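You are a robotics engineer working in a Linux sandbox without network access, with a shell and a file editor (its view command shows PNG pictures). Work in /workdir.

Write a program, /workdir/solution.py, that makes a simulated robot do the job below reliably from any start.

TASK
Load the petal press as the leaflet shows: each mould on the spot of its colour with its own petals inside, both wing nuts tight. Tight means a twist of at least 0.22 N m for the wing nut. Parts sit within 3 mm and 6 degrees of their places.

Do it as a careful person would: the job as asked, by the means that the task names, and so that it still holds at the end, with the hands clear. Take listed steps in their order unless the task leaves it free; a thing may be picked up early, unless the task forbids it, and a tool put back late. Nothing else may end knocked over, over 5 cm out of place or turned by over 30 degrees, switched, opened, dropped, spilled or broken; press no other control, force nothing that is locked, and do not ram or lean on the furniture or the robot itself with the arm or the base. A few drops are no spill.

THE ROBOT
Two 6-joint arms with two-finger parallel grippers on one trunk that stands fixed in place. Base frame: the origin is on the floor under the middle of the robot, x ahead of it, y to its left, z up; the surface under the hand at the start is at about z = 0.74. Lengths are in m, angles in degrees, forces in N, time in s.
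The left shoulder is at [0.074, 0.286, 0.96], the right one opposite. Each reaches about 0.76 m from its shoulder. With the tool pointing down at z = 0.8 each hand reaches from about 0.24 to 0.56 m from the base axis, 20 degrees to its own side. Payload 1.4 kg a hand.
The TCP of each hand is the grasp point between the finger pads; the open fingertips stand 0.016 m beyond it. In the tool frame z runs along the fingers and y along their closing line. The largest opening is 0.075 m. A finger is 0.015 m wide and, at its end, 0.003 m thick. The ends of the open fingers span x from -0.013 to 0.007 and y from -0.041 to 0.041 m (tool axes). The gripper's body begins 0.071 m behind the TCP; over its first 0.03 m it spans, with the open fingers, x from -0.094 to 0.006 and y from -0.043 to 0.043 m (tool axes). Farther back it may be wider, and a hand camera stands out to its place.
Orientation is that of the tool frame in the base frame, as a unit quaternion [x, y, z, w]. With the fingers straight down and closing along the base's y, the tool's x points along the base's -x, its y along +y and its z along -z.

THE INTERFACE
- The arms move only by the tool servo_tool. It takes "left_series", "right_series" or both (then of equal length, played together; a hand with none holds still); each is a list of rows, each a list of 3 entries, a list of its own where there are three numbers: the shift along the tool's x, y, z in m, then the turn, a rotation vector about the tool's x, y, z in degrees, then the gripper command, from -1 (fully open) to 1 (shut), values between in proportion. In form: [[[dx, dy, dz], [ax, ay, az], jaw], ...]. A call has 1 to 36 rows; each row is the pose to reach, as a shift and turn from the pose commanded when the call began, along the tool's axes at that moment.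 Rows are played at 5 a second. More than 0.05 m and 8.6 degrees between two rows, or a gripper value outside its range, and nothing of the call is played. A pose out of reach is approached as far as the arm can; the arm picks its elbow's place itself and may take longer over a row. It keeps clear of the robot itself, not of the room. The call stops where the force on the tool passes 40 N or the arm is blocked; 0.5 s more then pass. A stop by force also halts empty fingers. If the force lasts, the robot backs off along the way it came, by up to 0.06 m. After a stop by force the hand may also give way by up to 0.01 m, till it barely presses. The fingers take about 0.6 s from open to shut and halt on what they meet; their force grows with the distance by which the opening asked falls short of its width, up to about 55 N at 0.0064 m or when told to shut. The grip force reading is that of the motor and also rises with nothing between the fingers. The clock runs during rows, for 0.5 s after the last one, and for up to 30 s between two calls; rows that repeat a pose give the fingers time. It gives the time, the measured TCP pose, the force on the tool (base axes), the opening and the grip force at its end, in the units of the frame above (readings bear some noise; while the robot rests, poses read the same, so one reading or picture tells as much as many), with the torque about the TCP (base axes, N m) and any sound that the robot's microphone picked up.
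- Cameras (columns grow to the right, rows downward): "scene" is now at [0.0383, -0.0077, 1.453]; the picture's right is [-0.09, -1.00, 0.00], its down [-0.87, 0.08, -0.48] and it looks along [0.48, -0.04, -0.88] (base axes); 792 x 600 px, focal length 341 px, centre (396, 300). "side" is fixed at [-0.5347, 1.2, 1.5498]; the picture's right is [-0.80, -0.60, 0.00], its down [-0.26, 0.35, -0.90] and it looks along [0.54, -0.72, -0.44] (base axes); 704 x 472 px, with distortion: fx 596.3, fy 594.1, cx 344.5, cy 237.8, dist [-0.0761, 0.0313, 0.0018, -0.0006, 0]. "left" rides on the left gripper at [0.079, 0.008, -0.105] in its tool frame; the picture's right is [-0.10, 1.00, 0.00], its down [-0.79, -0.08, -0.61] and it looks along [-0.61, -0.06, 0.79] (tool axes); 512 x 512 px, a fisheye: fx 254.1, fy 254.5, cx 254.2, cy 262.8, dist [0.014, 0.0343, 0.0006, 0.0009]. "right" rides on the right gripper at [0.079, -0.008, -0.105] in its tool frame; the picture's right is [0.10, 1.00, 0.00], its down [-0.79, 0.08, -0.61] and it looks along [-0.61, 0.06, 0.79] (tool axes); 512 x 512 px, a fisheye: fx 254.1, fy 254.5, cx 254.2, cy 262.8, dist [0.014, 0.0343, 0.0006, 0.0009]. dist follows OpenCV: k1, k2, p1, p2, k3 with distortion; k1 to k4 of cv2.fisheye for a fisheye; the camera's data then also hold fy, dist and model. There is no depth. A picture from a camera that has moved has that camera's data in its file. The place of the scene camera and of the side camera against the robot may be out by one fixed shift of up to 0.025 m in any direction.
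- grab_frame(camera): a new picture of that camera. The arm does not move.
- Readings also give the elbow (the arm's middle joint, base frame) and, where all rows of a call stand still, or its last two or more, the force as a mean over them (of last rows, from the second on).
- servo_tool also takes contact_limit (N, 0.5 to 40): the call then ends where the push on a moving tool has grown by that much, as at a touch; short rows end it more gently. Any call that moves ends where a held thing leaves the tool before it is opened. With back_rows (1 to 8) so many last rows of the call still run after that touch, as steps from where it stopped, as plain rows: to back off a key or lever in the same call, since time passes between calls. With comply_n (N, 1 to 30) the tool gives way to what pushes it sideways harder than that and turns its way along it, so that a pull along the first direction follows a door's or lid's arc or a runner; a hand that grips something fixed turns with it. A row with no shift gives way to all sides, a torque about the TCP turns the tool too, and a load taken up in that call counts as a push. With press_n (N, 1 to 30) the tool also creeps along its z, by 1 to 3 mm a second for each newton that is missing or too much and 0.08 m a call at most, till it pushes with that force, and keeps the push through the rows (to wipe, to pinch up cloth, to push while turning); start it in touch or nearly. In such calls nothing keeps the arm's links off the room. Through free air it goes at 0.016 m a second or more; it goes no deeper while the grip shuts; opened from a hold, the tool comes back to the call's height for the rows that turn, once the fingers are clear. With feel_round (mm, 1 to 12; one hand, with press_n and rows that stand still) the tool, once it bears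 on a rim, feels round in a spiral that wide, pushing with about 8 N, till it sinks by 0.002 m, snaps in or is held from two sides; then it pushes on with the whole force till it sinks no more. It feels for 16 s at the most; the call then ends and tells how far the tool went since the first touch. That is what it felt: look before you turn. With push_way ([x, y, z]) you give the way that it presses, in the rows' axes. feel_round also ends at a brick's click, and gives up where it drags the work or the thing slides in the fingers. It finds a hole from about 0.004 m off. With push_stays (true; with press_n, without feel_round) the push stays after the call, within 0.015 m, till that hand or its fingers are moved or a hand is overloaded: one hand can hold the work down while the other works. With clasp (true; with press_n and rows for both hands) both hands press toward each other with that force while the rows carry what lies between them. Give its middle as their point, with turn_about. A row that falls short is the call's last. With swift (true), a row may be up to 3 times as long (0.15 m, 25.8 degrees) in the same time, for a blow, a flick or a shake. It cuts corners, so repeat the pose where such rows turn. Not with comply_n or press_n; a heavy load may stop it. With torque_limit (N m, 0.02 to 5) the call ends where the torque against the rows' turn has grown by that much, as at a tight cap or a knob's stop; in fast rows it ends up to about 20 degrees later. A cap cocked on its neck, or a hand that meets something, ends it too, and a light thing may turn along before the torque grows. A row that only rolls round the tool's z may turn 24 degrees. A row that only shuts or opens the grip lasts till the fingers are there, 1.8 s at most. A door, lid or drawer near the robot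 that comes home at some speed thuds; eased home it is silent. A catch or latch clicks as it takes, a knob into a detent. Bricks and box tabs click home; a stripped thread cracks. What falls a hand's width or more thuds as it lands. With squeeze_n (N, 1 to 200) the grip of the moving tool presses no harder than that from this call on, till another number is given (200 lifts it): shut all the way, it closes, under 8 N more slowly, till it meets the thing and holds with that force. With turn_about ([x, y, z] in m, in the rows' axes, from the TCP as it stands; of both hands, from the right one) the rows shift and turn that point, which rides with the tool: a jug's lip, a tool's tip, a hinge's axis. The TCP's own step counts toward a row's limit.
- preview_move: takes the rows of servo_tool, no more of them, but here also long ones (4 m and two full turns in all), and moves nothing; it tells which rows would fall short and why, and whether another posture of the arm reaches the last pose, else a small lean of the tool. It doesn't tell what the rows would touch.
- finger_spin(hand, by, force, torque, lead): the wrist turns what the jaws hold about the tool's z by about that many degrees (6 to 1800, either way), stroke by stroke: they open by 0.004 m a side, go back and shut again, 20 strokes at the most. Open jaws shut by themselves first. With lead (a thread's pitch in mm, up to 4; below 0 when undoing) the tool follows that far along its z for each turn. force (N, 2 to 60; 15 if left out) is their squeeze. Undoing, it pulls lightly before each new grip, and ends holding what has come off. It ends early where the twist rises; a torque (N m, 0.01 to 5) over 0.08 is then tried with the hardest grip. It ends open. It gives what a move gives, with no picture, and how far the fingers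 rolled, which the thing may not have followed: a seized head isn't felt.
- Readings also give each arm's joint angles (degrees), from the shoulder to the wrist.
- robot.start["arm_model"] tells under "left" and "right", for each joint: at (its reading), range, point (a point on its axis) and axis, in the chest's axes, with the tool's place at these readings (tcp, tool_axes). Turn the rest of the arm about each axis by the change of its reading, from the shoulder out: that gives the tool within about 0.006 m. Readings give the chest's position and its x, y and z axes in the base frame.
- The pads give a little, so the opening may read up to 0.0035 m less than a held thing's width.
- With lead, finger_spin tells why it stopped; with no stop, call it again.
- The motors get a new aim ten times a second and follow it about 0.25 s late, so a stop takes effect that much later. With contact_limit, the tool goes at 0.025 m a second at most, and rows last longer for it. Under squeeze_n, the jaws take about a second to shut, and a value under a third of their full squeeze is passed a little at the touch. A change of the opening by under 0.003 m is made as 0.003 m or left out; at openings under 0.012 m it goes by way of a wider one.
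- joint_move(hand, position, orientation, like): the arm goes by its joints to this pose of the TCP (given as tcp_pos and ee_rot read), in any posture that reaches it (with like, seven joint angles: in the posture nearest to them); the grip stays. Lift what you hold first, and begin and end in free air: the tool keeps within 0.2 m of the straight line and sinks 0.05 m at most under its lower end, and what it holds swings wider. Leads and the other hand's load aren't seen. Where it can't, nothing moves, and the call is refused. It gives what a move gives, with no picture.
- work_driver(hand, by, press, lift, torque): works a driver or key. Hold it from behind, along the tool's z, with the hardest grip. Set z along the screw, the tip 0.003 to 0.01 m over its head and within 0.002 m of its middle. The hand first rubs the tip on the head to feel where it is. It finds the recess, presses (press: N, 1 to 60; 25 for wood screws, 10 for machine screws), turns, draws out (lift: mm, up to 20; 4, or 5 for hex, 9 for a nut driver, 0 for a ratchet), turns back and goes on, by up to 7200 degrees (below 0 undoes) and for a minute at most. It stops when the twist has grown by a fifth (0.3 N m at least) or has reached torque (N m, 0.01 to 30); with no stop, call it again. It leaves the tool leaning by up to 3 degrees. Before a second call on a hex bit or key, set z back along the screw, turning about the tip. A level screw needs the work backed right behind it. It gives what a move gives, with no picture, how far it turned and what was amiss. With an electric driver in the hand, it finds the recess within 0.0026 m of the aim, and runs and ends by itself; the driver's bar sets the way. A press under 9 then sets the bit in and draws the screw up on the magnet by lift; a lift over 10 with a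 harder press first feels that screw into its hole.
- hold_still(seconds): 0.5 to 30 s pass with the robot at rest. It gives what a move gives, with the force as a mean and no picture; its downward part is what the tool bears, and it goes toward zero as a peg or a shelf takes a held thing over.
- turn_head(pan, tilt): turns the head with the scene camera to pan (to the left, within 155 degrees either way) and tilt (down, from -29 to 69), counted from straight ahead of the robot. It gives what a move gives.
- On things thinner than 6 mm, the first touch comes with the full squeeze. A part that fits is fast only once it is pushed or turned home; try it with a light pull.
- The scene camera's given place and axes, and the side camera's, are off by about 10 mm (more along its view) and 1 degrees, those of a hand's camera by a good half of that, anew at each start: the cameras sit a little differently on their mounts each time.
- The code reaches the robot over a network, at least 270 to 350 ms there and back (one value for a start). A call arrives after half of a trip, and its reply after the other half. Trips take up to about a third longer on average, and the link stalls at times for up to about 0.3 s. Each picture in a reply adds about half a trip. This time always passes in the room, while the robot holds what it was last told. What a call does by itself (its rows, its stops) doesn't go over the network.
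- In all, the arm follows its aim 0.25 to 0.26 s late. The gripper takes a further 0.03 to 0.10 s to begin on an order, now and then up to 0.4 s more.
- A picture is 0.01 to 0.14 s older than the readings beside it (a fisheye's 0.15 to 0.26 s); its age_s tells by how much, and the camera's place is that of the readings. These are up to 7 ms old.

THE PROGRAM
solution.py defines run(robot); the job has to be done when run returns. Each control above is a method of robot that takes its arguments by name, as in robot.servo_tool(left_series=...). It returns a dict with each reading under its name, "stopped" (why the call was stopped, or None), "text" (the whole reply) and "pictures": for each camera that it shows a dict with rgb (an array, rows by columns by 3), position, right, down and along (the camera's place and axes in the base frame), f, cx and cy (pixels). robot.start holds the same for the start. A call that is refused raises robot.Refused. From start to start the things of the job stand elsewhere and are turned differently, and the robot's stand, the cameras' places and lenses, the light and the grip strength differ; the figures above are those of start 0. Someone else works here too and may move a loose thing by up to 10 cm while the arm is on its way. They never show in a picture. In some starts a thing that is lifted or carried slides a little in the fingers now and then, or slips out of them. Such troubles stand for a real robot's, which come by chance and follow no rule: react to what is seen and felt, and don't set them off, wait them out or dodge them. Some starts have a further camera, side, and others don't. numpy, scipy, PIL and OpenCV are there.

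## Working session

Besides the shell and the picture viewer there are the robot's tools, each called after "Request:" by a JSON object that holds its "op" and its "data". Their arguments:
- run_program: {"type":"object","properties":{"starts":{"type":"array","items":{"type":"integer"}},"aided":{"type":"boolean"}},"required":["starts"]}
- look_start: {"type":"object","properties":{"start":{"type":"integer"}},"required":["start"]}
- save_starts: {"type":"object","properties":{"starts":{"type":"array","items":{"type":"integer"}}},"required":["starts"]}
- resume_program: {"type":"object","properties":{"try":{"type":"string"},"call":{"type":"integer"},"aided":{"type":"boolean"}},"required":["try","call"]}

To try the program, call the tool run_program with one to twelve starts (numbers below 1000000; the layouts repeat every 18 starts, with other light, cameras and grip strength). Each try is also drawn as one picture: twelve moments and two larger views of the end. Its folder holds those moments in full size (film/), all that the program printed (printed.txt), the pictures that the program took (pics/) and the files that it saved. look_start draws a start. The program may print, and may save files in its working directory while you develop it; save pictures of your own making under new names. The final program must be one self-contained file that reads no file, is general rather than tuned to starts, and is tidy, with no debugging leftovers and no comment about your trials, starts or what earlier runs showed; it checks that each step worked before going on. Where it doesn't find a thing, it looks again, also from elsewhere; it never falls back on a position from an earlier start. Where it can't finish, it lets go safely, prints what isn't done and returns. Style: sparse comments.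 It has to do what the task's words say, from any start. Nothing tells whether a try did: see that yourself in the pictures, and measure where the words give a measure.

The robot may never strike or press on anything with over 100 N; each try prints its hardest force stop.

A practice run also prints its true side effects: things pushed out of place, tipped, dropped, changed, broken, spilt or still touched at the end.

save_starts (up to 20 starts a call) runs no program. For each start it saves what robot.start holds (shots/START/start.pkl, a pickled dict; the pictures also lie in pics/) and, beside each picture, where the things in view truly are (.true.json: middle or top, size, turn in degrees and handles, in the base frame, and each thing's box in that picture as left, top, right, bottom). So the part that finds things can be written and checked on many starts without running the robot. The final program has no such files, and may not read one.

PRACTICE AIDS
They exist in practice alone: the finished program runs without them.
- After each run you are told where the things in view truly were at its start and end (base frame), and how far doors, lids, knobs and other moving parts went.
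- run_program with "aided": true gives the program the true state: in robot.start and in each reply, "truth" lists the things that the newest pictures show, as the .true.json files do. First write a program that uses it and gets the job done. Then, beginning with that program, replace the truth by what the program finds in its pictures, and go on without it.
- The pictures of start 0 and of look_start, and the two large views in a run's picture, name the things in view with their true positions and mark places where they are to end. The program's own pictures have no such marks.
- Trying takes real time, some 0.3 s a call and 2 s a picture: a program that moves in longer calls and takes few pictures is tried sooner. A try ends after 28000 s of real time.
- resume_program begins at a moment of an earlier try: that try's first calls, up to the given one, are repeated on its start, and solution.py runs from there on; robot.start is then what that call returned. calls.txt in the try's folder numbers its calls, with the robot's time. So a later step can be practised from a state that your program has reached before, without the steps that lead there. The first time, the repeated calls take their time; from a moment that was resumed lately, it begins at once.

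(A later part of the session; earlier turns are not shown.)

```bash
cd /workdir && cat src/bench.py src/plan.py
```

```text
# ---------------------------------------------------------------- looking

class Bench:
    def __init__(self, robot):
        self.robot, self.world = robot, World()
        self.arms = [Arm(self.world, robot, name) for name in ("left", "right")]
        self.head = Body(self.world, "head camera")
        self.parts = []
        self.base = self.add("base", "base", base_shape(), "slate")
        self.lids = [self.add(c + " lid", "lid", lid_shape(c), c) for c in PAIRS]
        self.lowers = [self.add(c + " lower mould", "lower", lower_shape(c), c) for c in PAIRS]
        self.bar = self.add("clamp bar", "bar", bar_shape(), "beech")
        self.petals = [self.add(c + " petals", "petal", petal_shape(c), c) for c in PAIRS.values()]
        self.sleeves, self.washers, self.nuts = (
            [self.add("%s %d" % (kind, i), kind, shape, paint) for i in (1, 2)] for kind, shape, paint in (
                ("sleeve", ring_shape(8.85, HEIGHT["sleeve"], "black", 4.55).done(), "black"),
                ("washer", ring_shape(11.6, HEIGHT["washer"], "steel").done(), "steel"),
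                ("nut", nut_shape(), "brass")))
        self.board = Body(self.world, "petal board", "board", board_shape())
        self.table = self.from_edge = self.from_tall = None

    def add(self, name, kind, shape, paint):
        self.parts.append(Body(self.world, name, kind, shape, paint))
        return self.parts[-1]

    def things(self, without=()):
        return [(b.shape, b.pose()) for b in self.parts if b.known and b not in without]

    def picture(self, camera):
        return View(self.robot.grab_frame(camera=camera)["pictures"][camera])

    def map_table(self, top):
        _, label, stats, _ = cv2.connectedComponentsWithStats(opened(top.like("wood") > 0.6, 4 * MM).astype(np.uint8))
        wood = label == 1 + stats[1:, cv2.CC_STAT_AREA].argmax()
        self.table = distance_from(distance_from(wood) > 0.065) > 0.062

    def map_clutter(self, top):
        ours = top.covered([(b.shape, b.pose()) for b in (*self.parts, self.board) if b.known])
        clutter = (top.like("wood") < 0.5) & (distance_from(ours) > 6 * MM)
        pale = (top.hue[2] > math.log(110)) & (top.hue[0] < 0.2) & (top.hue[1] < 0.3)
        self.from_edge = distance_from(opened(clutter, 4 * MM))
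        tall = np.maximum.accumulate(opened(clutter & pale, 8 * MM) & (np.arange(CELLS[0]) > 80)[:, None])
        self.from_tall = distance_from(tall) - np.cumsum(tall, 0) * CELL
        ends = np.where(self.table, np.arange(CELLS[0])[:, None], 0).max(0)[100:-100]
        self.wall = CORNER[0] + np.percentile(ends, 80) * CELL + 10 * MM

    def on_map(self, P):
        """Where the table below these points lay in the head's first picture."""
        P = apply(self.mapped @ inv(self.head.pose()), P * (1, 1, 0) + TABLE * UP) - self.mapped[:3, 3]
        return self.mapped[:3, 3] + P * (Top.LEVEL - self.mapped[2, 3]) / P[..., 2:]

    def seek(self, top, body, least):
        floors = (TABLE + 16 * MM,) if body.kind == "petal" and not self.board.known else (TABLE,)
        score, T = top.find(body, self.table, self.things([body]), floors)
        note("seek", body.name, round(score, 2), None if T is None else show(T))
        if score > least:
            body.put(T, sigmas(2, 0.05, 0.05, 0.05 if body.kind in ("sleeve", "washer") else 0.2 / body.shape.radius))
            body.sure = False
        return score > least

    def survey(self):
        """Looks over the whole table with the head; the arms have to be out of the way."""
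        view = self.picture("scene")
        if self.head.known:
            self.track(view, self.head, [], [])
            for b in self.parts:
                b.known &= not (b.missed() and b.parent is None)
        else:
            self.head.put(view.pose, sigmas(0.01, 0.01, 0.001, 0.001))
        top = Top(view)
        first = self.table is None
        if first:
            self.map_table(top)
        for b in self.parts:
            if not b.known:
                self.seek(top, b, 0.55)
        self.track(view, self.head, [], [])
        if first:
            self.place_board()
            self.map_clutter(top)
            self.doubt_head()

    def place_board(self):
        stacks = [(b.pose(), x) for b, x in zip(self.petals, (-26, 78, -78, 26)) if b.known]
        if len(stacks) > 1:
            way, centre = np.polyfit([x * MM for _, x in stacks], [T[:2, 3] for T, _ in stacks], 1)
            self.board.put(flat(*centre, TABLE, math.atan2(way[1], way[0])), sigmas(1.5, 0.05, 0.05, 1))

    def doubt_head(self):
        """All that the head has found shares the error of the head camera's place."""
        eye, own = self.head.pose()[:3, 3], self.head.link()[:, self.head.at]
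        F = np.zeros((len(self.world.P), 6))
        F[self.head.at] = np.eye(6)
        for b in (*self.parts, self.board):
            if b.known:
                T = b.pose()
                shift, sight = lever(own, eye, T[:3, 3])[:3], T[:3, 3] - eye
                F[b.at[:3]] = T[:3, :3].T @ (shift - np.outer(sight / sight[2], shift[2]))
                F[b.at[5]] = own[5]
        self.world.P += F * sigmas(14, 18, 0.9, 0.9) ** 2 @ F.T
        self.mapped = self.head.pose()

    def track(self, view, camera, fingers, screens, held=None):
        """Updates the world from one picture and tells whether the picture agreed with it."""
        eye = camera.pose()[:3, 3]
        scale = {b: view.lens.f[0] / norm(b.pose()[:3, 3] - eye) for b in self.parts if b.known}
        bodies = [b for b in scale if camera is self.head or scale[b] > 550]
        fixed = [b for b in bodies if b is not held]
        match = Match(self.world, view, camera, bodies, screens)
        if fingers:
            match.search(fingers, 3)
        if fixed:
            match.search(fixed, 8)
            match.fit(fixed + fingers, 7, (4, 3, 2.5, 2, 1.6, 1.3))
        for b in bodies:
            doubt = np.sqrt(self.world.P[b.at, b.at]) * np.repeat((1, b.shape.radius), 3)
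            if not b.sure and scale[b] > 900 and self.in_view(view, b, screens) > 0.9:
                view.pose = camera.pose(match.x)
                others = [(o.shape, o.pose(match.x)) for o in bodies if o is not b]
                fit, T = best_turn(view, b, b.pose(match.x), others + [(s, n.pose(match.x)) for s, n in screens])
                if fit > 0.55:
                    b.local = b.local @ twist(match.x[b.at]) @ inv(b.pose(match.x)) @ T @ inv(twist(match.x[b.at]))
                    b.sure = scale[b] > 1300
            elif doubt.max() * scale[b] > 1:
                match.search([b], 3, rounds=3)
        agreed = match.fit(bodies + fingers, 4 if view.lens.k is not None else 2)
        if any(b.missed() for b in bodies):
            agreed = match.fit([b for b in bodies + fingers if not b.missed()])
        note("track", camera.name, round(agreed, 2), "missed:", [(b.name, int(b.seen), round(float(b.support), 2)) for b in bodies if b.missed()])
        self.world.absorb(match.x, match.P)
        view.pose = camera.pose()
        for b in fixed:
            self.world.loosen(b.at, sigmas(0.08, 0.005, 0.005, 0.003 / b.shape.radius))
        record(self, view, screens)
        return agreed > 0.5

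    def in_view(self, view, body, screens):
        """The share of a part that is in the picture and not behind the hand."""
        P = apply(body.pose(), body.shape.rows[::5, :3])
        free = view.lens.shows(view.pixels(P))
        if screens:
            free &= cast(view.pose[:3, 3], P, [(s, node.pose()) for s, node in screens])[0] > 1
        return free.mean()

    def look(self, arm):
        view = self.picture(arm.name)
        self.track(view, arm.camera, [] if arm.holding else arm.fingers, arm.screens, arm.holding)
        return view


# ---------------------------------------------------------------- choosing grips and ways

# In mm: the fingertips over a part's foot, its seat over the plate, and where it starts to engage over its seat.
TIP_HEIGHT = {"lower": 7.0, "petal": 2.0, "lid": 3.5, "sleeve": 20.0, "bar": 3.0, "washer": 0.8, "nut": 1.5}
SEAT = {"lower": 0.0, "petal": 12.0, "lid": 19.0, "sleeve": 0.0, "bar": 34.0, "washer": 48.0, "nut": 54.0}
ENTRY = {"lower": 5.0, "petal": 3.5, "lid": 7.4, "sleeve": 68.6, "bar": 34.6, "washer": 20.6, "nut": 14.6}
ROUND = ("sleeve", "washer")
NUT_HOLDS = [(0, 0, k * math.pi / 2, 37.5 if k % 2 else 16, 0.5 * (k % 2)) for k in range(4)]
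LEANS = np.radians([-40, -30, -20, -10, 0, 8, 16, 23, 30, 36, 42, 48])


class Grip:
    """The tool's pose on a part: the fingers close level, and lean about their closing line."""

    def __init__(self, body, x, y, turn, width, cost, lean):
        half, tip = (FRONT - BACK) / 2, TIP_HEIGHT[body.kind]
        overlap = HEIGHT[body.kind] - tip
        R = rot_axis(1, -lean) @ DOWN
        along = np.clip(2 * half * math.sin(lean) / overlap, -1, 1) * (half - 2.5)
        G = pose(R, -R @ ((FRONT + BACK) / 2 + along, 0, TIP - overlap / 3) * MM)
        G[2, 3] += tip * MM - apply(G, np.array([(FRONT, 0, TIP), (BACK, 0, TIP)]) * MM)[:, 2].min()
        self.pose = flat(x * MM, y * MM, 0, turn) @ G
        self.width, self.lean, self.cost = width * MM, lean, cost


def holds_of(body):
    """Where the fingers may take a part: x, y, turn, width and cost."""
    if body.kind in (*ROUND, "nut"):
        return [(0, 0, 0, {"sleeve": 18, "washer": 23.5, "nut": 16}[body.kind], 0)]
    if body.kind == "bar":
        return [(x, 0, 0, 32, abs(x + 15) / 40) for x in (0, -20, -45)]
    outline = PETALS[body.paint] if body.kind == "petal" else MOULD
    width, length = np.ptp(outline, axis=0)
    waist = outline[outline[:, 0].argmax(), 1] if body.kind == "petal" else -2
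    return [(0, waist, k * math.pi / 2, width, 0.7) if k % 2 else (0, 0, k * math.pi / 2, length, 0) for k in range(4)]


def twins(body, T, seated=False):
    """The poses that look the same, or serve the same on the press."""
    count = 24 if body.kind in ROUND or (seated and body.kind == "nut") else 2 if body.kind in ("bar", "nut") else 1
    return T @ pose(rot_axis(2, np.arange(count) * 2 * math.pi / count))


def hand_points():
    """Balls that cover the hand: centres, radii and the finger that each rides on."""
    rows = [(*p, 0.05 * d, side) for side in (1, -1) for d in (0, 4, 9, 16, 27, 42, 60, 80)
            for p in finger_section(d, side, 0, 3 + d // 16)[0 if d in (0, 27) else 3 + d // 16:]]
    rows += [(*p, 11, 0) for p in grid(np.linspace(-86, 0, 6), np.linspace(-38, 38, 5), [-78])]
    rows += [(*p, 11, 0) for p in grid((-86, 0), (-45, 45), [-105])]
    rows += [(*p, 8, 0) for p in at(circle(34, -44, 0, 6), -190)]
    rows += [(*p, 14, 0) for p in grid((70, 92), (-16, 0, 16), (-120, -100))]
    rows = np.array(rows, float)
    return rows[:, :3] * MM, rows[:, 3] * MM, rows[:, 4]


class Room:
    """Distances to everything but one part; the hand comes straight down, so only the gap sideways counts."""
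    POINTS, RADII, SIDES = hand_points()
    AMPLE = 15 * MM

    def __init__(self, bench, without=None):
        self.bench, self.blocks = bench, []
        for b in (*bench.parts, bench.board):
            for _, corners, _ in b.shape.solids if b.known and b is not without else ():
                P = apply(b.pose(), corners)
                self.blocks.append((P[:, :2].min(0), P.max(0), ConvexHull(P[:, :2]).equations))

    def gaps(self, P, radii):
        mapped = self.bench.on_map(P)
        gap = np.minimum.reduce([self.bench.from_tall[cell_of(mapped)] + 0.3 * (P[..., 2] - TABLE) - 8 * MM,
                                 self.bench.wall - mapped[..., 0], P[..., 0] - 0.15])
        low = P[..., 2] - radii
        gap[low < TABLE] = -1
        least, most = P.reshape(-1, 3).min(0) - 0.03, P.reshape(-1, 3).max(0) + 0.03
        for lo, hi, sides in self.blocks:
            if (hi > least).all() and (lo < most[:2]).all():
                near = (low < hi[2]) & (abs(P[..., :2] - (lo + hi[:2]) / 2) < (hi[:2] - lo) / 2 + 0.03).all(-1)
                gap[near] = np.minimum(gap[near], (P[near][:, :2] @ sides[:, :2].T + sides[:, 2]).max(-1))
        return np.minimum((gap - radii).min(-1), self.AMPLE)

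    def hand(self, T, opening):
        P = self.POINTS + np.multiply.outer(np.zeros(len(T)) + opening, self.SIDES)[..., None] * (0, 0.5, 0)
        return self.gaps(P @ np.swapaxes(T[:, :3, :3], 1, 2) + T[:, None, :3, 3], self.RADII)

    def part(self, body, T):
        P = body.shape.rows[::4, :3]
        return self.gaps(P @ np.swapaxes(T[:, :3, :3], 1, 2) + T[:, None, :3, 3] + 0.2 * MM * UP, 0.0)


class Move:
    def __init__(self, body, arm, grip, start, end, cost, final):
        self.body, self.arm, self.grip, self.start, self.end = body, arm, grip, start, end
        self.cost, self.final = cost, final


class Planner:
    DETOUR = 3.0

    def __init__(self, bench, body, holds=None):
        self.bench, self.body, self.room = bench, body, Room(bench, body)
        self.grips = [Grip(body, *hold, lean) for hold in holds or holds_of(body) for lean in LEANS]
        self.G = np.array([g.pose for g in self.grips])
        self.widths, self.leans = np.array([(g.width, g.lean) for g in self.grips]).T

    def costs(self, arm, poses, seating=False, check=True):
        """The cost of each grip (columns) on the part at each pose (rows)."""
        T = poses[:, None] @ self.G
        rise = (ENTRY[self.body.kind] * seating + 6) * MM
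        margin = np.minimum(arm.solve(T)[1], arm.solve(shifted(T, rise * UP))[1])
        lean = np.where(self.leans > 0, self.leans, -0.8 * self.leans) / DEG
        cost = (lean / (20 if seating else 30)) ** 2 + (5 * DEG / np.maximum(margin, DEG)) ** 2
        cost = cost + (seating * np.array([g.cost for g in self.grips]))
        cost[margin < 2.5 * DEG] = np.inf
        i, k = np.nonzero(cost < np.inf)
        if check and len(i):
            gap = self.room.hand(shifted(T[i, k], 2.5 * MM * UP), self.widths[k] + (3 if seating else 9) * MM) / MM
            cost[i, k] += np.where(gap > 0.5, 8 / (0.5 + np.maximum(gap, 0)), np.inf)
        return cost

    def spots(self):
        """Free level places on the table, for a change of grip or of hand."""
        P = grid(np.arange(0.24, 0.56, 0.02), np.arange(-0.4, 0.41, 0.02), [TABLE + 0.5 * MM])
        reach = min(norm(self.body.shape.corners[:, :2]).max(), 0.035)
        free = self.bench.from_edge[cell_of(self.bench.on_map(P))] > reach + 8 * MM
        P = P[free & (self.room.gaps(P[:, None] + at(np.r_[circle(reach), circle(reach / 2)], 0), 0.0) > 4 * MM)]
        turns = rot_axis(2, np.arange(12) * math.pi / 6)
        return pose(turns, P[:, None] * (1, 1, 0) + TABLE * UP)

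    def plan(self, seat):
        arms = self.bench.arms
        starts, ends = twins(self.body, self.body.pose()), twins(self.body, seat, True)
        picks = np.array([self.costs(arm, starts) for arm in arms])
        places = np.array([self.costs(arm, ends, True) for arm in arms])
        if self.body.kind == "nut":
            places = np.max([np.roll(places, k, 1) for k in range(5)], 0)
        total = picks.min(1) + places.min(1)
        a, k = np.unravel_index(total.argmin(), total.shape)
        best = Move(self.body, arms[a], self.grips[k], starts[picks[a, :, k].argmin()], ends[places[a, :, k].argmin()],
                    total.min(), True)
        if best.cost > picks.min() + places.min() + self.DETOUR + 1:
            best = self.detour(starts, picks, places, best)
        return best

    def detour(self, starts, picks, places, best):
        arms, spots = self.bench.arms, self.spots()
        if not len(spots):
            return best
        rough = np.array([self.costs(arm, spots.reshape(-1, 4, 4), check=False) for arm in arms])
        put, take = ((rough + c.min(1)[:, None]).min((0, 2)).reshape(-1, 12) for c in (picks, places))
        alike = min(12, len(starts))
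        take = np.tile(take.reshape(len(spots), alike, -1).min(1), alike)
        hope = (put + take).ravel() + self.DETOUR
        for n in np.argsort(hope)[:60:3]:
            T = spots.reshape(-1, 4, 4)[n]
            if hope[n] + 1 >= best.cost:
                break
            if self.room.part(self.body, T[None])[0] < 4 * MM:
                continue
            put = picks.min(1) + [self.costs(arm, T[None])[0] for arm in arms]
            take = places.min(1) + [self.costs(arm, twins(self.body, T)).min(0) for arm in arms]
            if put.min() + take.min() + self.DETOUR < best.cost:
                a, k = np.unravel_index(put.argmin(), put.shape)
                best = Move(self.body, arms[a], self.grips[k], starts[picks[a, :, k].argmin()], T,
                            put.min() + take.min() + self.DETOUR, False)
        return best

    def orbit(self, seat):
        """An arm, and tool poses about the nut's seat that take the shut fingertips clockwise round its hub."""
        tips = np.array([p for depth in (0, 3, 6, 9) for side in (1, -1) for p in finger_section(depth, side, 0.7)]) * MM
        best = (np.inf, None, None)
        for yaw, lean in grid(np.radians(np.arange(0, 360, 15)), LEANS[2:-2]):
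            R = rot_axis(2, yaw) @ rot_axis(1, -lean) @ DOWN
            V = tips @ R.T
            ring = (circle(10.5 * MM)[:, None] - V[:, :2]).reshape(-1, 2)
            ring = ring[ConvexHull(ring).vertices[::-1]]
            ring = np.r_[ring, ring[:1]]
            along = np.r_[0, np.cumsum(norm(np.diff(ring, axis=0)))]
            ring = np.stack([np.interp(np.arange(27) / 27 * along[-1], along, c) for c in ring.T], -1)
            T = pose(R, at(ring, 11 * MM - V[:, 2].min()))
            for arm in self.bench.arms:
                margin = arm.solve(shifted(np.r_[T, raised(T, 0.03)], seat))[1].min()
                cost = (lean / DEG / 20) ** 2 + (8 * DEG / margin) ** 2 + 0.5 * arm.parked
                if margin > 2 * DEG and cost < best[0]:
                    gap = self.room.hand(shifted(T[::3], seat + 6 * MM * UP), 0.0).min()
                    best = min(best, (cost + 0.03 / max(gap, 1e-5), arm, T), key=lambda b: b[0])
        if best[0] > 100:
            raise Trouble("found no way round " + self.body.name)
        return best[1:]

    def wrench(self):
        """An arm, a grip on the nut as it stands, and how far it can then be turned."""
        angles = np.radians(np.arange(0, 91, 10))
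        poses = self.body.pose() @ pose(rot_axis(2, -angles))
        costs = np.maximum.accumulate([self.costs(arm, poses, True) for arm in self.bench.arms], 1)
        room = (costs < np.inf).sum(1)
        total = costs[:, 2] + 6 / np.maximum(room, 1)
        a, k = np.unravel_index(total.argmin(), total.shape)
        if total[a, k] == np.inf:
            raise Trouble("found no grip to tighten " + self.body.name)
        return self.bench.arms[a], self.grips[k], angles[room[a, k] - 1]
```

```bash
cd /workdir && cat src/job.py
```

```text
# ---------------------------------------------------------------- the job

SQUEEZE = {"petal": 6, "lower": 40, "lid": 40}
# How far a part is aimed below where it engages, and how far it has to sink to count as entered, in mm.
PECK = {"lower": (7, 3.2), "petal": (3, 1.0), "lid": (8, 4.2), "nut": (7, 3.5)}
TIGHT = 0.42


class Job:
    def __init__(self, robot):
        self.robot, self.bench = robot, Bench(robot)
        b = self.bench
        self.stages = [b.lowers, b.petals, b.lids, b.sleeves, [b.bar], b.washers, b.nuts]
        self.tight = set()

    # ------------------------------------------------------------ where things belong

    def seats(self, body):
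        """The places of a part, in the axes of the press."""
        if body.kind in ("lower", "petal", "lid"):
            xs = [PITCH * (list(PAIRS.values() if body.kind == "petal" else PAIRS).index(body.paint) - 1.5)]
        else:
            xs = [0] if body.kind == "bar" else [-STUD, STUD]
        return [flat(x * MM, HOLLOW.get(body.paint, 0) * MM, (PLATE + SEAT[body.kind]) * MM) for x in xs]

    def offset(self, body, seat):
        return untwist(inv(self.bench.base.pose() @ seat) @ body.pose())

    def sits(self, body, seat):
        if not body.known or body.parent is not self.bench.base:
            return False
        off = min((self.offset(body, T) for T in twins(body, seat, True)), key=lambda x: abs(x[5]))
        limit = sigmas(3, 8 if body.kind == "nut" else 3, 6, 20) if len(self.seats(body)) == 2 else sigmas(2.2, 2.2, 4, 4.5)
        return (abs(off) < limit).all()

    def seated(self, body):
        return any(self.sits(body, seat) for seat in self.seats(body))

    def height(self, body, seat):
        """The highest point of a part's foot over its seat."""
        foot = body.shape.corners[body.shape.corners[:, 2] == 0] * (0.8 if body.kind in ("lower", "lid", "bar") else 0)
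        return apply(inv(self.bench.base.pose() @ seat) @ body.pose(), foot)[:, 2].max()

    # ------------------------------------------------------------ moving about

    def route(self, arm, T):
        """Joint poses that lead to T as low and as straight as is safe."""
        q0, q1 = arm.ready if arm.parked else arm.q, arm.near(T)
        start, body = arm.pose(q=q0), arm.holding
        n = int(max(norm((T - start)[:3, 3]) / 0.035, norm(untwist(inv(start) @ T)[3:]) / 0.13, abs(q1 - q0)[5] / 0.2))
        shares = np.linspace(0, 1, 2 * n + 3)
        line = np.array([pose(arm.pose(q=q0 + s * (q1 - q0))[:3, :3], (start + s * (T - start))[:3, 3]) for s in shares])
        room, lifts, ways = Room(self.bench, body), np.arange(0, 0.125, 0.008), []
        for bulge in (0, -0.03, 0.03, -0.06, 0.06, -0.1):
            way = shifted(line, np.outer(np.minimum(1, 4 * np.minimum(shares, 1 - shares)), (bulge, 0, 0)))
            trials = np.concatenate([raised(way, h - 0.018) for h in lifts])
            gap = room.hand(trials, arm.width if body else max(arm.width, arm.opening))
            if body:
                gap = np.minimum(gap, room.part(body, trials @ body.local))
            merit = np.minimum(gap, 0.012).reshape(len(lifts), -1) - 0.02 * lifts[:, None]
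            ways.append((merit.max(0)[1:-1].min() - 0.02 * abs(bulge), raised(way, lifts[merit.argmax(0)])))
            if ways[-1][0] > 0.009 or n < 2:
                break
        way = max(ways, key=lambda w: w[0])[1]
        z = np.pad(way[:, 2, 3], 1, "edge")
        z = np.max([z[:-2], z[1:-1], z[2:]], 0)
        way[:, 2, 3] = np.minimum(np.maximum.accumulate(z), np.maximum.accumulate(z[::-1])[::-1])
        return [arm.ready] * arm.parked + [arm.near(P) for P in way[::2]] + [q1]

    def park(self, arm):
        if not arm.parked:
            arm.play(self.route(arm, arm.pose(q=arm.ready)) + [arm.rest])
            arm.parked = True

    def go(self, arm, T, opening=None):
        for other in self.bench.arms:
            if other is not arm:
                self.park(other)
        if opening is not None:
            arm.opening = min(opening, arm.WIDE)
        arm.settle(self.route(arm, T))

    def clearance(self, body, T, width, spares):
        """The opening that keeps the fingers farthest from both the part and its neighbours."""
        gaps = Room(self.bench, body).hand(np.array([raised(T, 2.5 * MM)] * len(spares)), width + 2 * spares)
        return min(Arm.WIDE, width + 2 * spares[np.minimum(gaps, spares).argmax()])

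    # ------------------------------------------------------------ one part

    def sight(self, arm, body):
        self.bench.look(arm)
        if body.missed():
            body.known = False
            raise Trouble(body.name + " is not where it was")

    def grasp(self, arm, body, grip):
        planned = body.pose()
        self.go(arm, raised(planned @ grip.pose, 0.035), grip.width + 0.03)
        self.sight(arm, body)
        change = untwist(inv(planned) @ body.pose())
        if norm(change[:3]) > 8 * MM or norm(change[3:]) > 8 * DEG:
            raise Trouble(body.name + " lies differently")
        arm.opening = self.clearance(body, body.pose() @ grip.pose, grip.width, np.arange(3, 11) * MM)
        above = (body.shape.corners[:, 2].max() / MM - TIP_HEIGHT[body.kind] + 6) * MM
        arm.settle([arm.near(raised(body.pose() @ grip.pose, above), 0.0)])
        aim = np.zeros(6)
        for attempt in range(4):
            arm.glide(body.pose() @ grip.pose @ twist(aim), 3 * MM)
            self.sight(arm, body)
            off = untwist(inv(arm.pose()) @ body.pose() @ grip.pose)
            note("pick", body.name, "off", off[:3] / MM, off[3:] / DEG, "support", round(body.support, 2))
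            if attempt == 3 or (abs(off) < sigmas(2 + 0.5 * attempt, 1.2, 2.5, 2.5)).all():
                break
            aim += 0.7 * np.clip(off, -sigmas(4, 3, 3, 3), sigmas(4, 3, 3, 3))
            arm.rise(6 * MM)
        arm.jaws(0.0, squeeze_n=SQUEEZE.get(body.kind, 200))
        note("width", arm.width / MM, grip.width / MM, arm.reply[arm.name + "_grip_force"])
        if not -4.5 * MM < arm.width - grip.width < 2.5 * MM:
            body.sure = False
            self.bench.world.loosen(body.at, sigmas(3, 0, 0, 3))
            raise Trouble("the grip on %s failed" % body.name)
        self.gripped(arm, body, grip, off)

    def gripped(self, arm, body, grip, off):
        off[[1, 3] + [5] * (body.kind not in ("petal", "nut"))] = 0
        body.local = body.local @ inv(body.pose()) @ arm.pose() @ twist(off) @ inv(grip.pose)
        self.bench.world.loosen(body.at, sigmas(0.8, 0.3, 0.7, 0 if body.kind in ROUND else 2))

    def pick(self, move):
        arm, body = move.arm, move.body
        body.local = body.local @ inv(body.pose()) @ move.start
        self.bench.world.loosen(body.at, sigmas(1, 0, 0, 0))
        self.grasp(arm, body, move.grip)
        self.taken(arm, body)
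        note("took", body.name, body.local[:3, 3] / MM, round(body.support, 2))
        arm.rise(0.02)

    def taken(self, arm, body):
        arm.holding = body
        self.bench.look(arm)
        body.hang(arm)

    def watch(self, arm):
        """Looks at the held part, which may have sagged in the fingers."""
        body, (x, y, _) = arm.holding, arm.pose()[:3, :3].T
        pads = apply(arm.pose(), (0, 0, 12 * MM))
        body.doubt([MM * UP, 0.15 * MM * x, 0.1 * MM * y], [1.2 * DEG * y, 0.2 * DEG * x, 0.3 * DEG * UP], pads)
        view = self.bench.look(arm)
        if body.support < 0.5:
            note("regain", body.support)
            body.doubt([3 * MM * UP, 1.5 * MM * x], [5 * DEG * y, 2 * DEG * UP], pads)
            self.bench.track(view, arm.camera, [], arm.screens, body)

    def insert(self, arm, body, seat):
        """Comes down on the place again and again, a little aside each time, until the part goes in."""
        base, entry = self.bench.base, ENTRY[body.kind] * MM
        depth, enough = np.array(PECK.get(body.kind, (11, 6))) * MM
        learnt = np.zeros(6)
        for attempt in range(14):
            reach, way = 0.55 * MM * math.sqrt(max(0, attempt - 1)) * (body.kind != "petal"), 2.4 * attempt
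            aim = np.array([reach * math.cos(way), reach * math.sin(way), 0, 0, 0, 0])

            def tool(height, extra=0):
                return raised(base.pose() @ seat @ twist(aim + extra), height) @ inv(body.local)

            if attempt:
                arm.rise(entry + 5 * MM - self.offset(body, seat)[2])
            arm.settle([arm.near(tool(entry + 7 * MM, learnt), 0.0)])
            if not attempt:
                self.watch(arm)
            arm.glide(tool(entry - depth, learnt), 2 * MM, 0.0 if body.kind == "petal" else 1.5)
            self.watch(arm)
            off = self.offset(body, seat)
            note("PECK", body.name, attempt, (entry - self.height(body, seat)) / MM, off[:3] / MM, off[3:] / DEG, "aim", aim[:2] / MM, round(body.support, 2), body.local[:3, 3] / MM)
            entered = entry - self.height(body, seat) > enough
            if body.kind == "petal":
                entered = norm(off[:2]) < (0.9 + 0.15 * attempt) * MM and abs(off[5]) < 2.5 * DEG and (entered or attempt > 1)
            if entered and (body.kind != "nut" or self.start_thread(arm, body, seat)):
                return
            learnt += 0.5 * np.clip(aim - off, -sigmas(2, 0, 0, 1), sigmas(2, 0, 0, 1))
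        raise Trouble(body.name + " does not go in")

    def place(self, move):
        arm, body, base = move.arm, move.body, self.bench.base
        seat = inv(base.pose()) @ move.end
        self.pick(move)
        self.go(arm, raised(base.pose() @ seat, (ENTRY[body.kind] * move.final + 14) * MM) @ inv(body.local))
        self.watch(arm)
        note("held", body.name, self.offset(body, seat)[:3] / MM, round(body.support, 2), body.local[:3, 3] / MM)
        if move.final:
            self.insert(arm, body, seat)
        if not move.final or (body.kind not in ("petal", "nut") and self.height(body, seat) > MM):
            arm.glide(raised(base.pose() @ seat, -1.5 * MM) @ inv(body.local), 4 * MM, 1.0)
        note("down", self.offset(body, seat)[:3] / MM)
        self.release(arm, base if move.final else None)
        self.sight(arm, body)
        x = self.offset(body, seat)
        note("RESULT", body.name, move.final, self.seated(body), x[:3] / MM, x[3:] / DEG, "support", round(body.support, 2))

    def release(self, arm, parent):
        body, arm.holding = arm.holding, None
        body.hang(parent)
        arm.jaws(self.clearance(body, arm.pose(), arm.width, np.array([2, 3, 4.5, 6]) * MM))
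        self.dropped(body, parent)
        arm.rise(0.03)

    def dropped(self, body, parent):
        T, yaw = body.pose(), 0.01 if body.kind in ROUND else 0.06 / body.shape.radius
        if parent is None:
            body.put(flat(T[0, 3], T[1, 3], TABLE, yaw_of(T)), sigmas(2, 0.05, 0.05, yaw))
        else:
            self.bench.world.loosen(body.at, sigmas(0.6, 1.5, 1.5, yaw))

    # ------------------------------------------------------------ the wing nuts

    def start_thread(self, arm, nut, seat):
        """Turns the nut under a light push, then tries with a pull whether the thread has taken."""
        T, axis = arm.pose(), nut.pose()[:3, 3]
        turn = arm.led([arm.near(turned(T, axis, -a * DEG), 0.0) for a in range(5, 61, 5)])
        arm.play([q + arm.strain(q, axis, 3) for q in turn])
        arm.play([arm.q - arm.bias + arm.strain(arm.q, axis, -force) for force in (0, 2, 4, 5, 5)])
        self.watch(arm)
        note("THREAD", self.height(nut, seat) / MM)
        return self.height(nut, seat) < 8.5 * MM

    def run_down(self, nut):
        """Pushes a wing round with the shut fingertips, and tells whether the nut has come to bear."""
        seat = min(self.seats(nut), key=lambda S: norm(self.offset(nut, S)[:2]))
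        arm, orbit = Planner(self.bench, nut).orbit((self.bench.base.pose() @ seat)[:3, 3])
        above = raised(pose(orbit[0, :3, :3], orbit[:, :3, 3].mean(0)), 0.03)

        def on_stud(T):
            return shifted(T, (self.bench.base.pose() @ seat)[:3, 3])

        self.go(arm, on_stud(above), 0.06)
        self.sight(arm, nut)
        first = abs((orbit[:, :3, 3] - above[:3, 3]) @ nut.pose()[:3, 1]).argmax()
        orbit = on_stud(np.roll(orbit, -first, 0))
        arm.opening = 0.0
        arm.settle([arm.near(raised(orbit[0], 0.025), 0.0)])
        arm.glide(orbit[0])
        for k in range(1, 3 * len(orbit), 3):
            steps = orbit.take(range(k, k + 3), 0, mode="wrap")
            arm.play(arm.led([arm.near(T, 0.0) for T in steps]))
            bears = norm((steps[-1] - arm.pose())[:2, 3]) > 9 * MM
            note("stir", k, len(orbit), (steps[-1] - arm.pose())[:3, 3] / MM)
            if bears:
                break
        arm.jaws(0.0)
        arm.rise(0.025)
        nut.sure = False
        self.bench.world.loosen(nut.at, sigmas(0.2, 2.5, 1, 10))
        self.go(arm, on_stud(above), 0.06)
        self.sight(arm, nut)
        note("STIRRED", bears, k / len(orbit), self.offset(nut, seat)[:3] / MM, nut.support)
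        return bears

    def wrench(self, nut):
        """Grips the nut and twists it, and tells whether it withstood the full torque."""
        arm, grip, room = Planner(self.bench, nut, NUT_HOLDS).wrench()
        note("WRENCH", arm.name, grip.width / MM, grip.lean / DEG, room / DEG)
        self.grasp(arm, nut, grip)
        T, axis, angle, stalls = arm.pose(), nut.pose()[:3, 3], 0.0, 0
        while stalls < 2 and angle < room:
            q = arm.near(turned(T, axis, -angle), 0.0)
            ahead = arm.near(turned(T, axis, -angle - DEG), 0.0) - q
            aim = q - arm.bias + abs(arm.FRICTION) * np.clip(ahead / (0.15 * DEG), -1, 1)
            arm.play([aim + arm.strain(q, axis, 0.5, -TIGHT)] * 4)
            before, angle = angle, -yaw_of(arm.pose() @ inv(T))
            stalls = stalls + 1 if angle - before < 0.2 * DEG else 0
            note("twist", angle / DEG, (arm.goal + arm.bias - arm.q) / DEG, arm.reply[arm.name + "_moment"], arm.width / MM)
        arm.jaws(grip.width + 0.014)
        self.bench.world.loosen(nut.at, sigmas(0.3, 0.5, 1, 8))
        nut.local, nut.sure = nut.local @ flat(0, 0, 0, -angle), False
        arm.rise(0.035)
        self.sight(arm, nut)
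        note("TWISTED", angle / DEG, show(nut.pose()))
        return stalls == 2

    def tighten(self, nut):
        for _ in range(10):
            try:
                if not nut.known:
                    self.survey()
                if self.run_down(nut) and self.wrench(nut):
                    self.tight.add(nut)
                    return
            except Trouble as trouble:
                self.recover(trouble)

    # ------------------------------------------------------------ the whole job

    def recover(self, trouble):
        print(trouble)
        for arm in self.bench.arms:
            if arm.parked:
                continue
            body = arm.holding
            if body and arm.width > 8 * MM:
                self.release(arm, self.bench.base)
                self.bench.look(arm)
            elif body:
                body.known, body.parent, arm.holding = False, None, None
            elif arm.opening == 0 and arm.width > 3 * MM:
                arm.jaws(arm.width + 0.012)
            arm.rise(max(0.01, 0.83 - arm.pose()[2, 3]))
            if arm.adrift:
                arm.anchor(arm.near(raised(arm.pose(), 0.02)))
            self.bench.picture(arm.name)

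    def survey(self):
        for arm in self.bench.arms:
            self.park(arm)
        self.bench.survey()

    def prepare(self):
        """Finds the parts with the head, and learns each arm's errors from a few pictures."""
        bench = self.bench
        for arm in bench.arms:
            arm.anchor(arm.rest)
            arm.parked = True
        self.robot.turn_head(pan=0, tilt=58)
        self.survey()
        for arm in bench.arms[::-1]:
            side, (x, y, _) = arm.chain.side, bench.base.pose()[:3, 3]
            for dy, z, yaw, opening in ((0.15, 0.92, 0.0, 0.075), (0.25, 0.88, 0.9, 0.0), (0.12, 0.87, -1.3, 0.04)):
                self.go(arm, pose(rot_axis(2, yaw * side) @ DOWN, (x - 0.07, y + dy * side + 0.04, z)), opening)
                bench.look(arm)

    def next_move(self, stage, todo):
        moves = [Planner(self.bench, b).plan(self.bench.base.pose() @ seat) for b in todo if b.known
                 for seat in self.seats(b) if not any(self.sits(other, seat) for other in stage)]
        moves = [m for m in moves if m.cost < np.inf]
        if not moves:
            raise Trouble("found no way to fit " + ", ".join(b.name for b in todo))
        move = min(moves, key=lambda m: 0.3 * m.cost + m.arm.parked - 3 * m.grip.cost * m.final)
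        note("PLAN", move.body.name, move.arm.name, round(move.grip.lean / DEG), move.grip.width / MM, round(move.cost, 1), move.final, show(move.start), show(move.end))
        return move

    def fill(self, stage):
        for _ in range(3 * len(stage) + 5):
            todo = [b for b in stage if not self.seated(b)]
            if not todo:
                return True
            try:
                if not all(b.known for b in todo):
                    self.survey()
                self.place(self.next_move(stage, todo))
            except Trouble as trouble:
                self.recover(trouble)
        return False

    def work(self):
        self.prepare()
        if all(self.fill(stage) for stage in self.stages):
            for nut in self.bench.nuts:
                self.tighten(nut)
        self.survey()


def run(robot):
    Job(robot).work()
```

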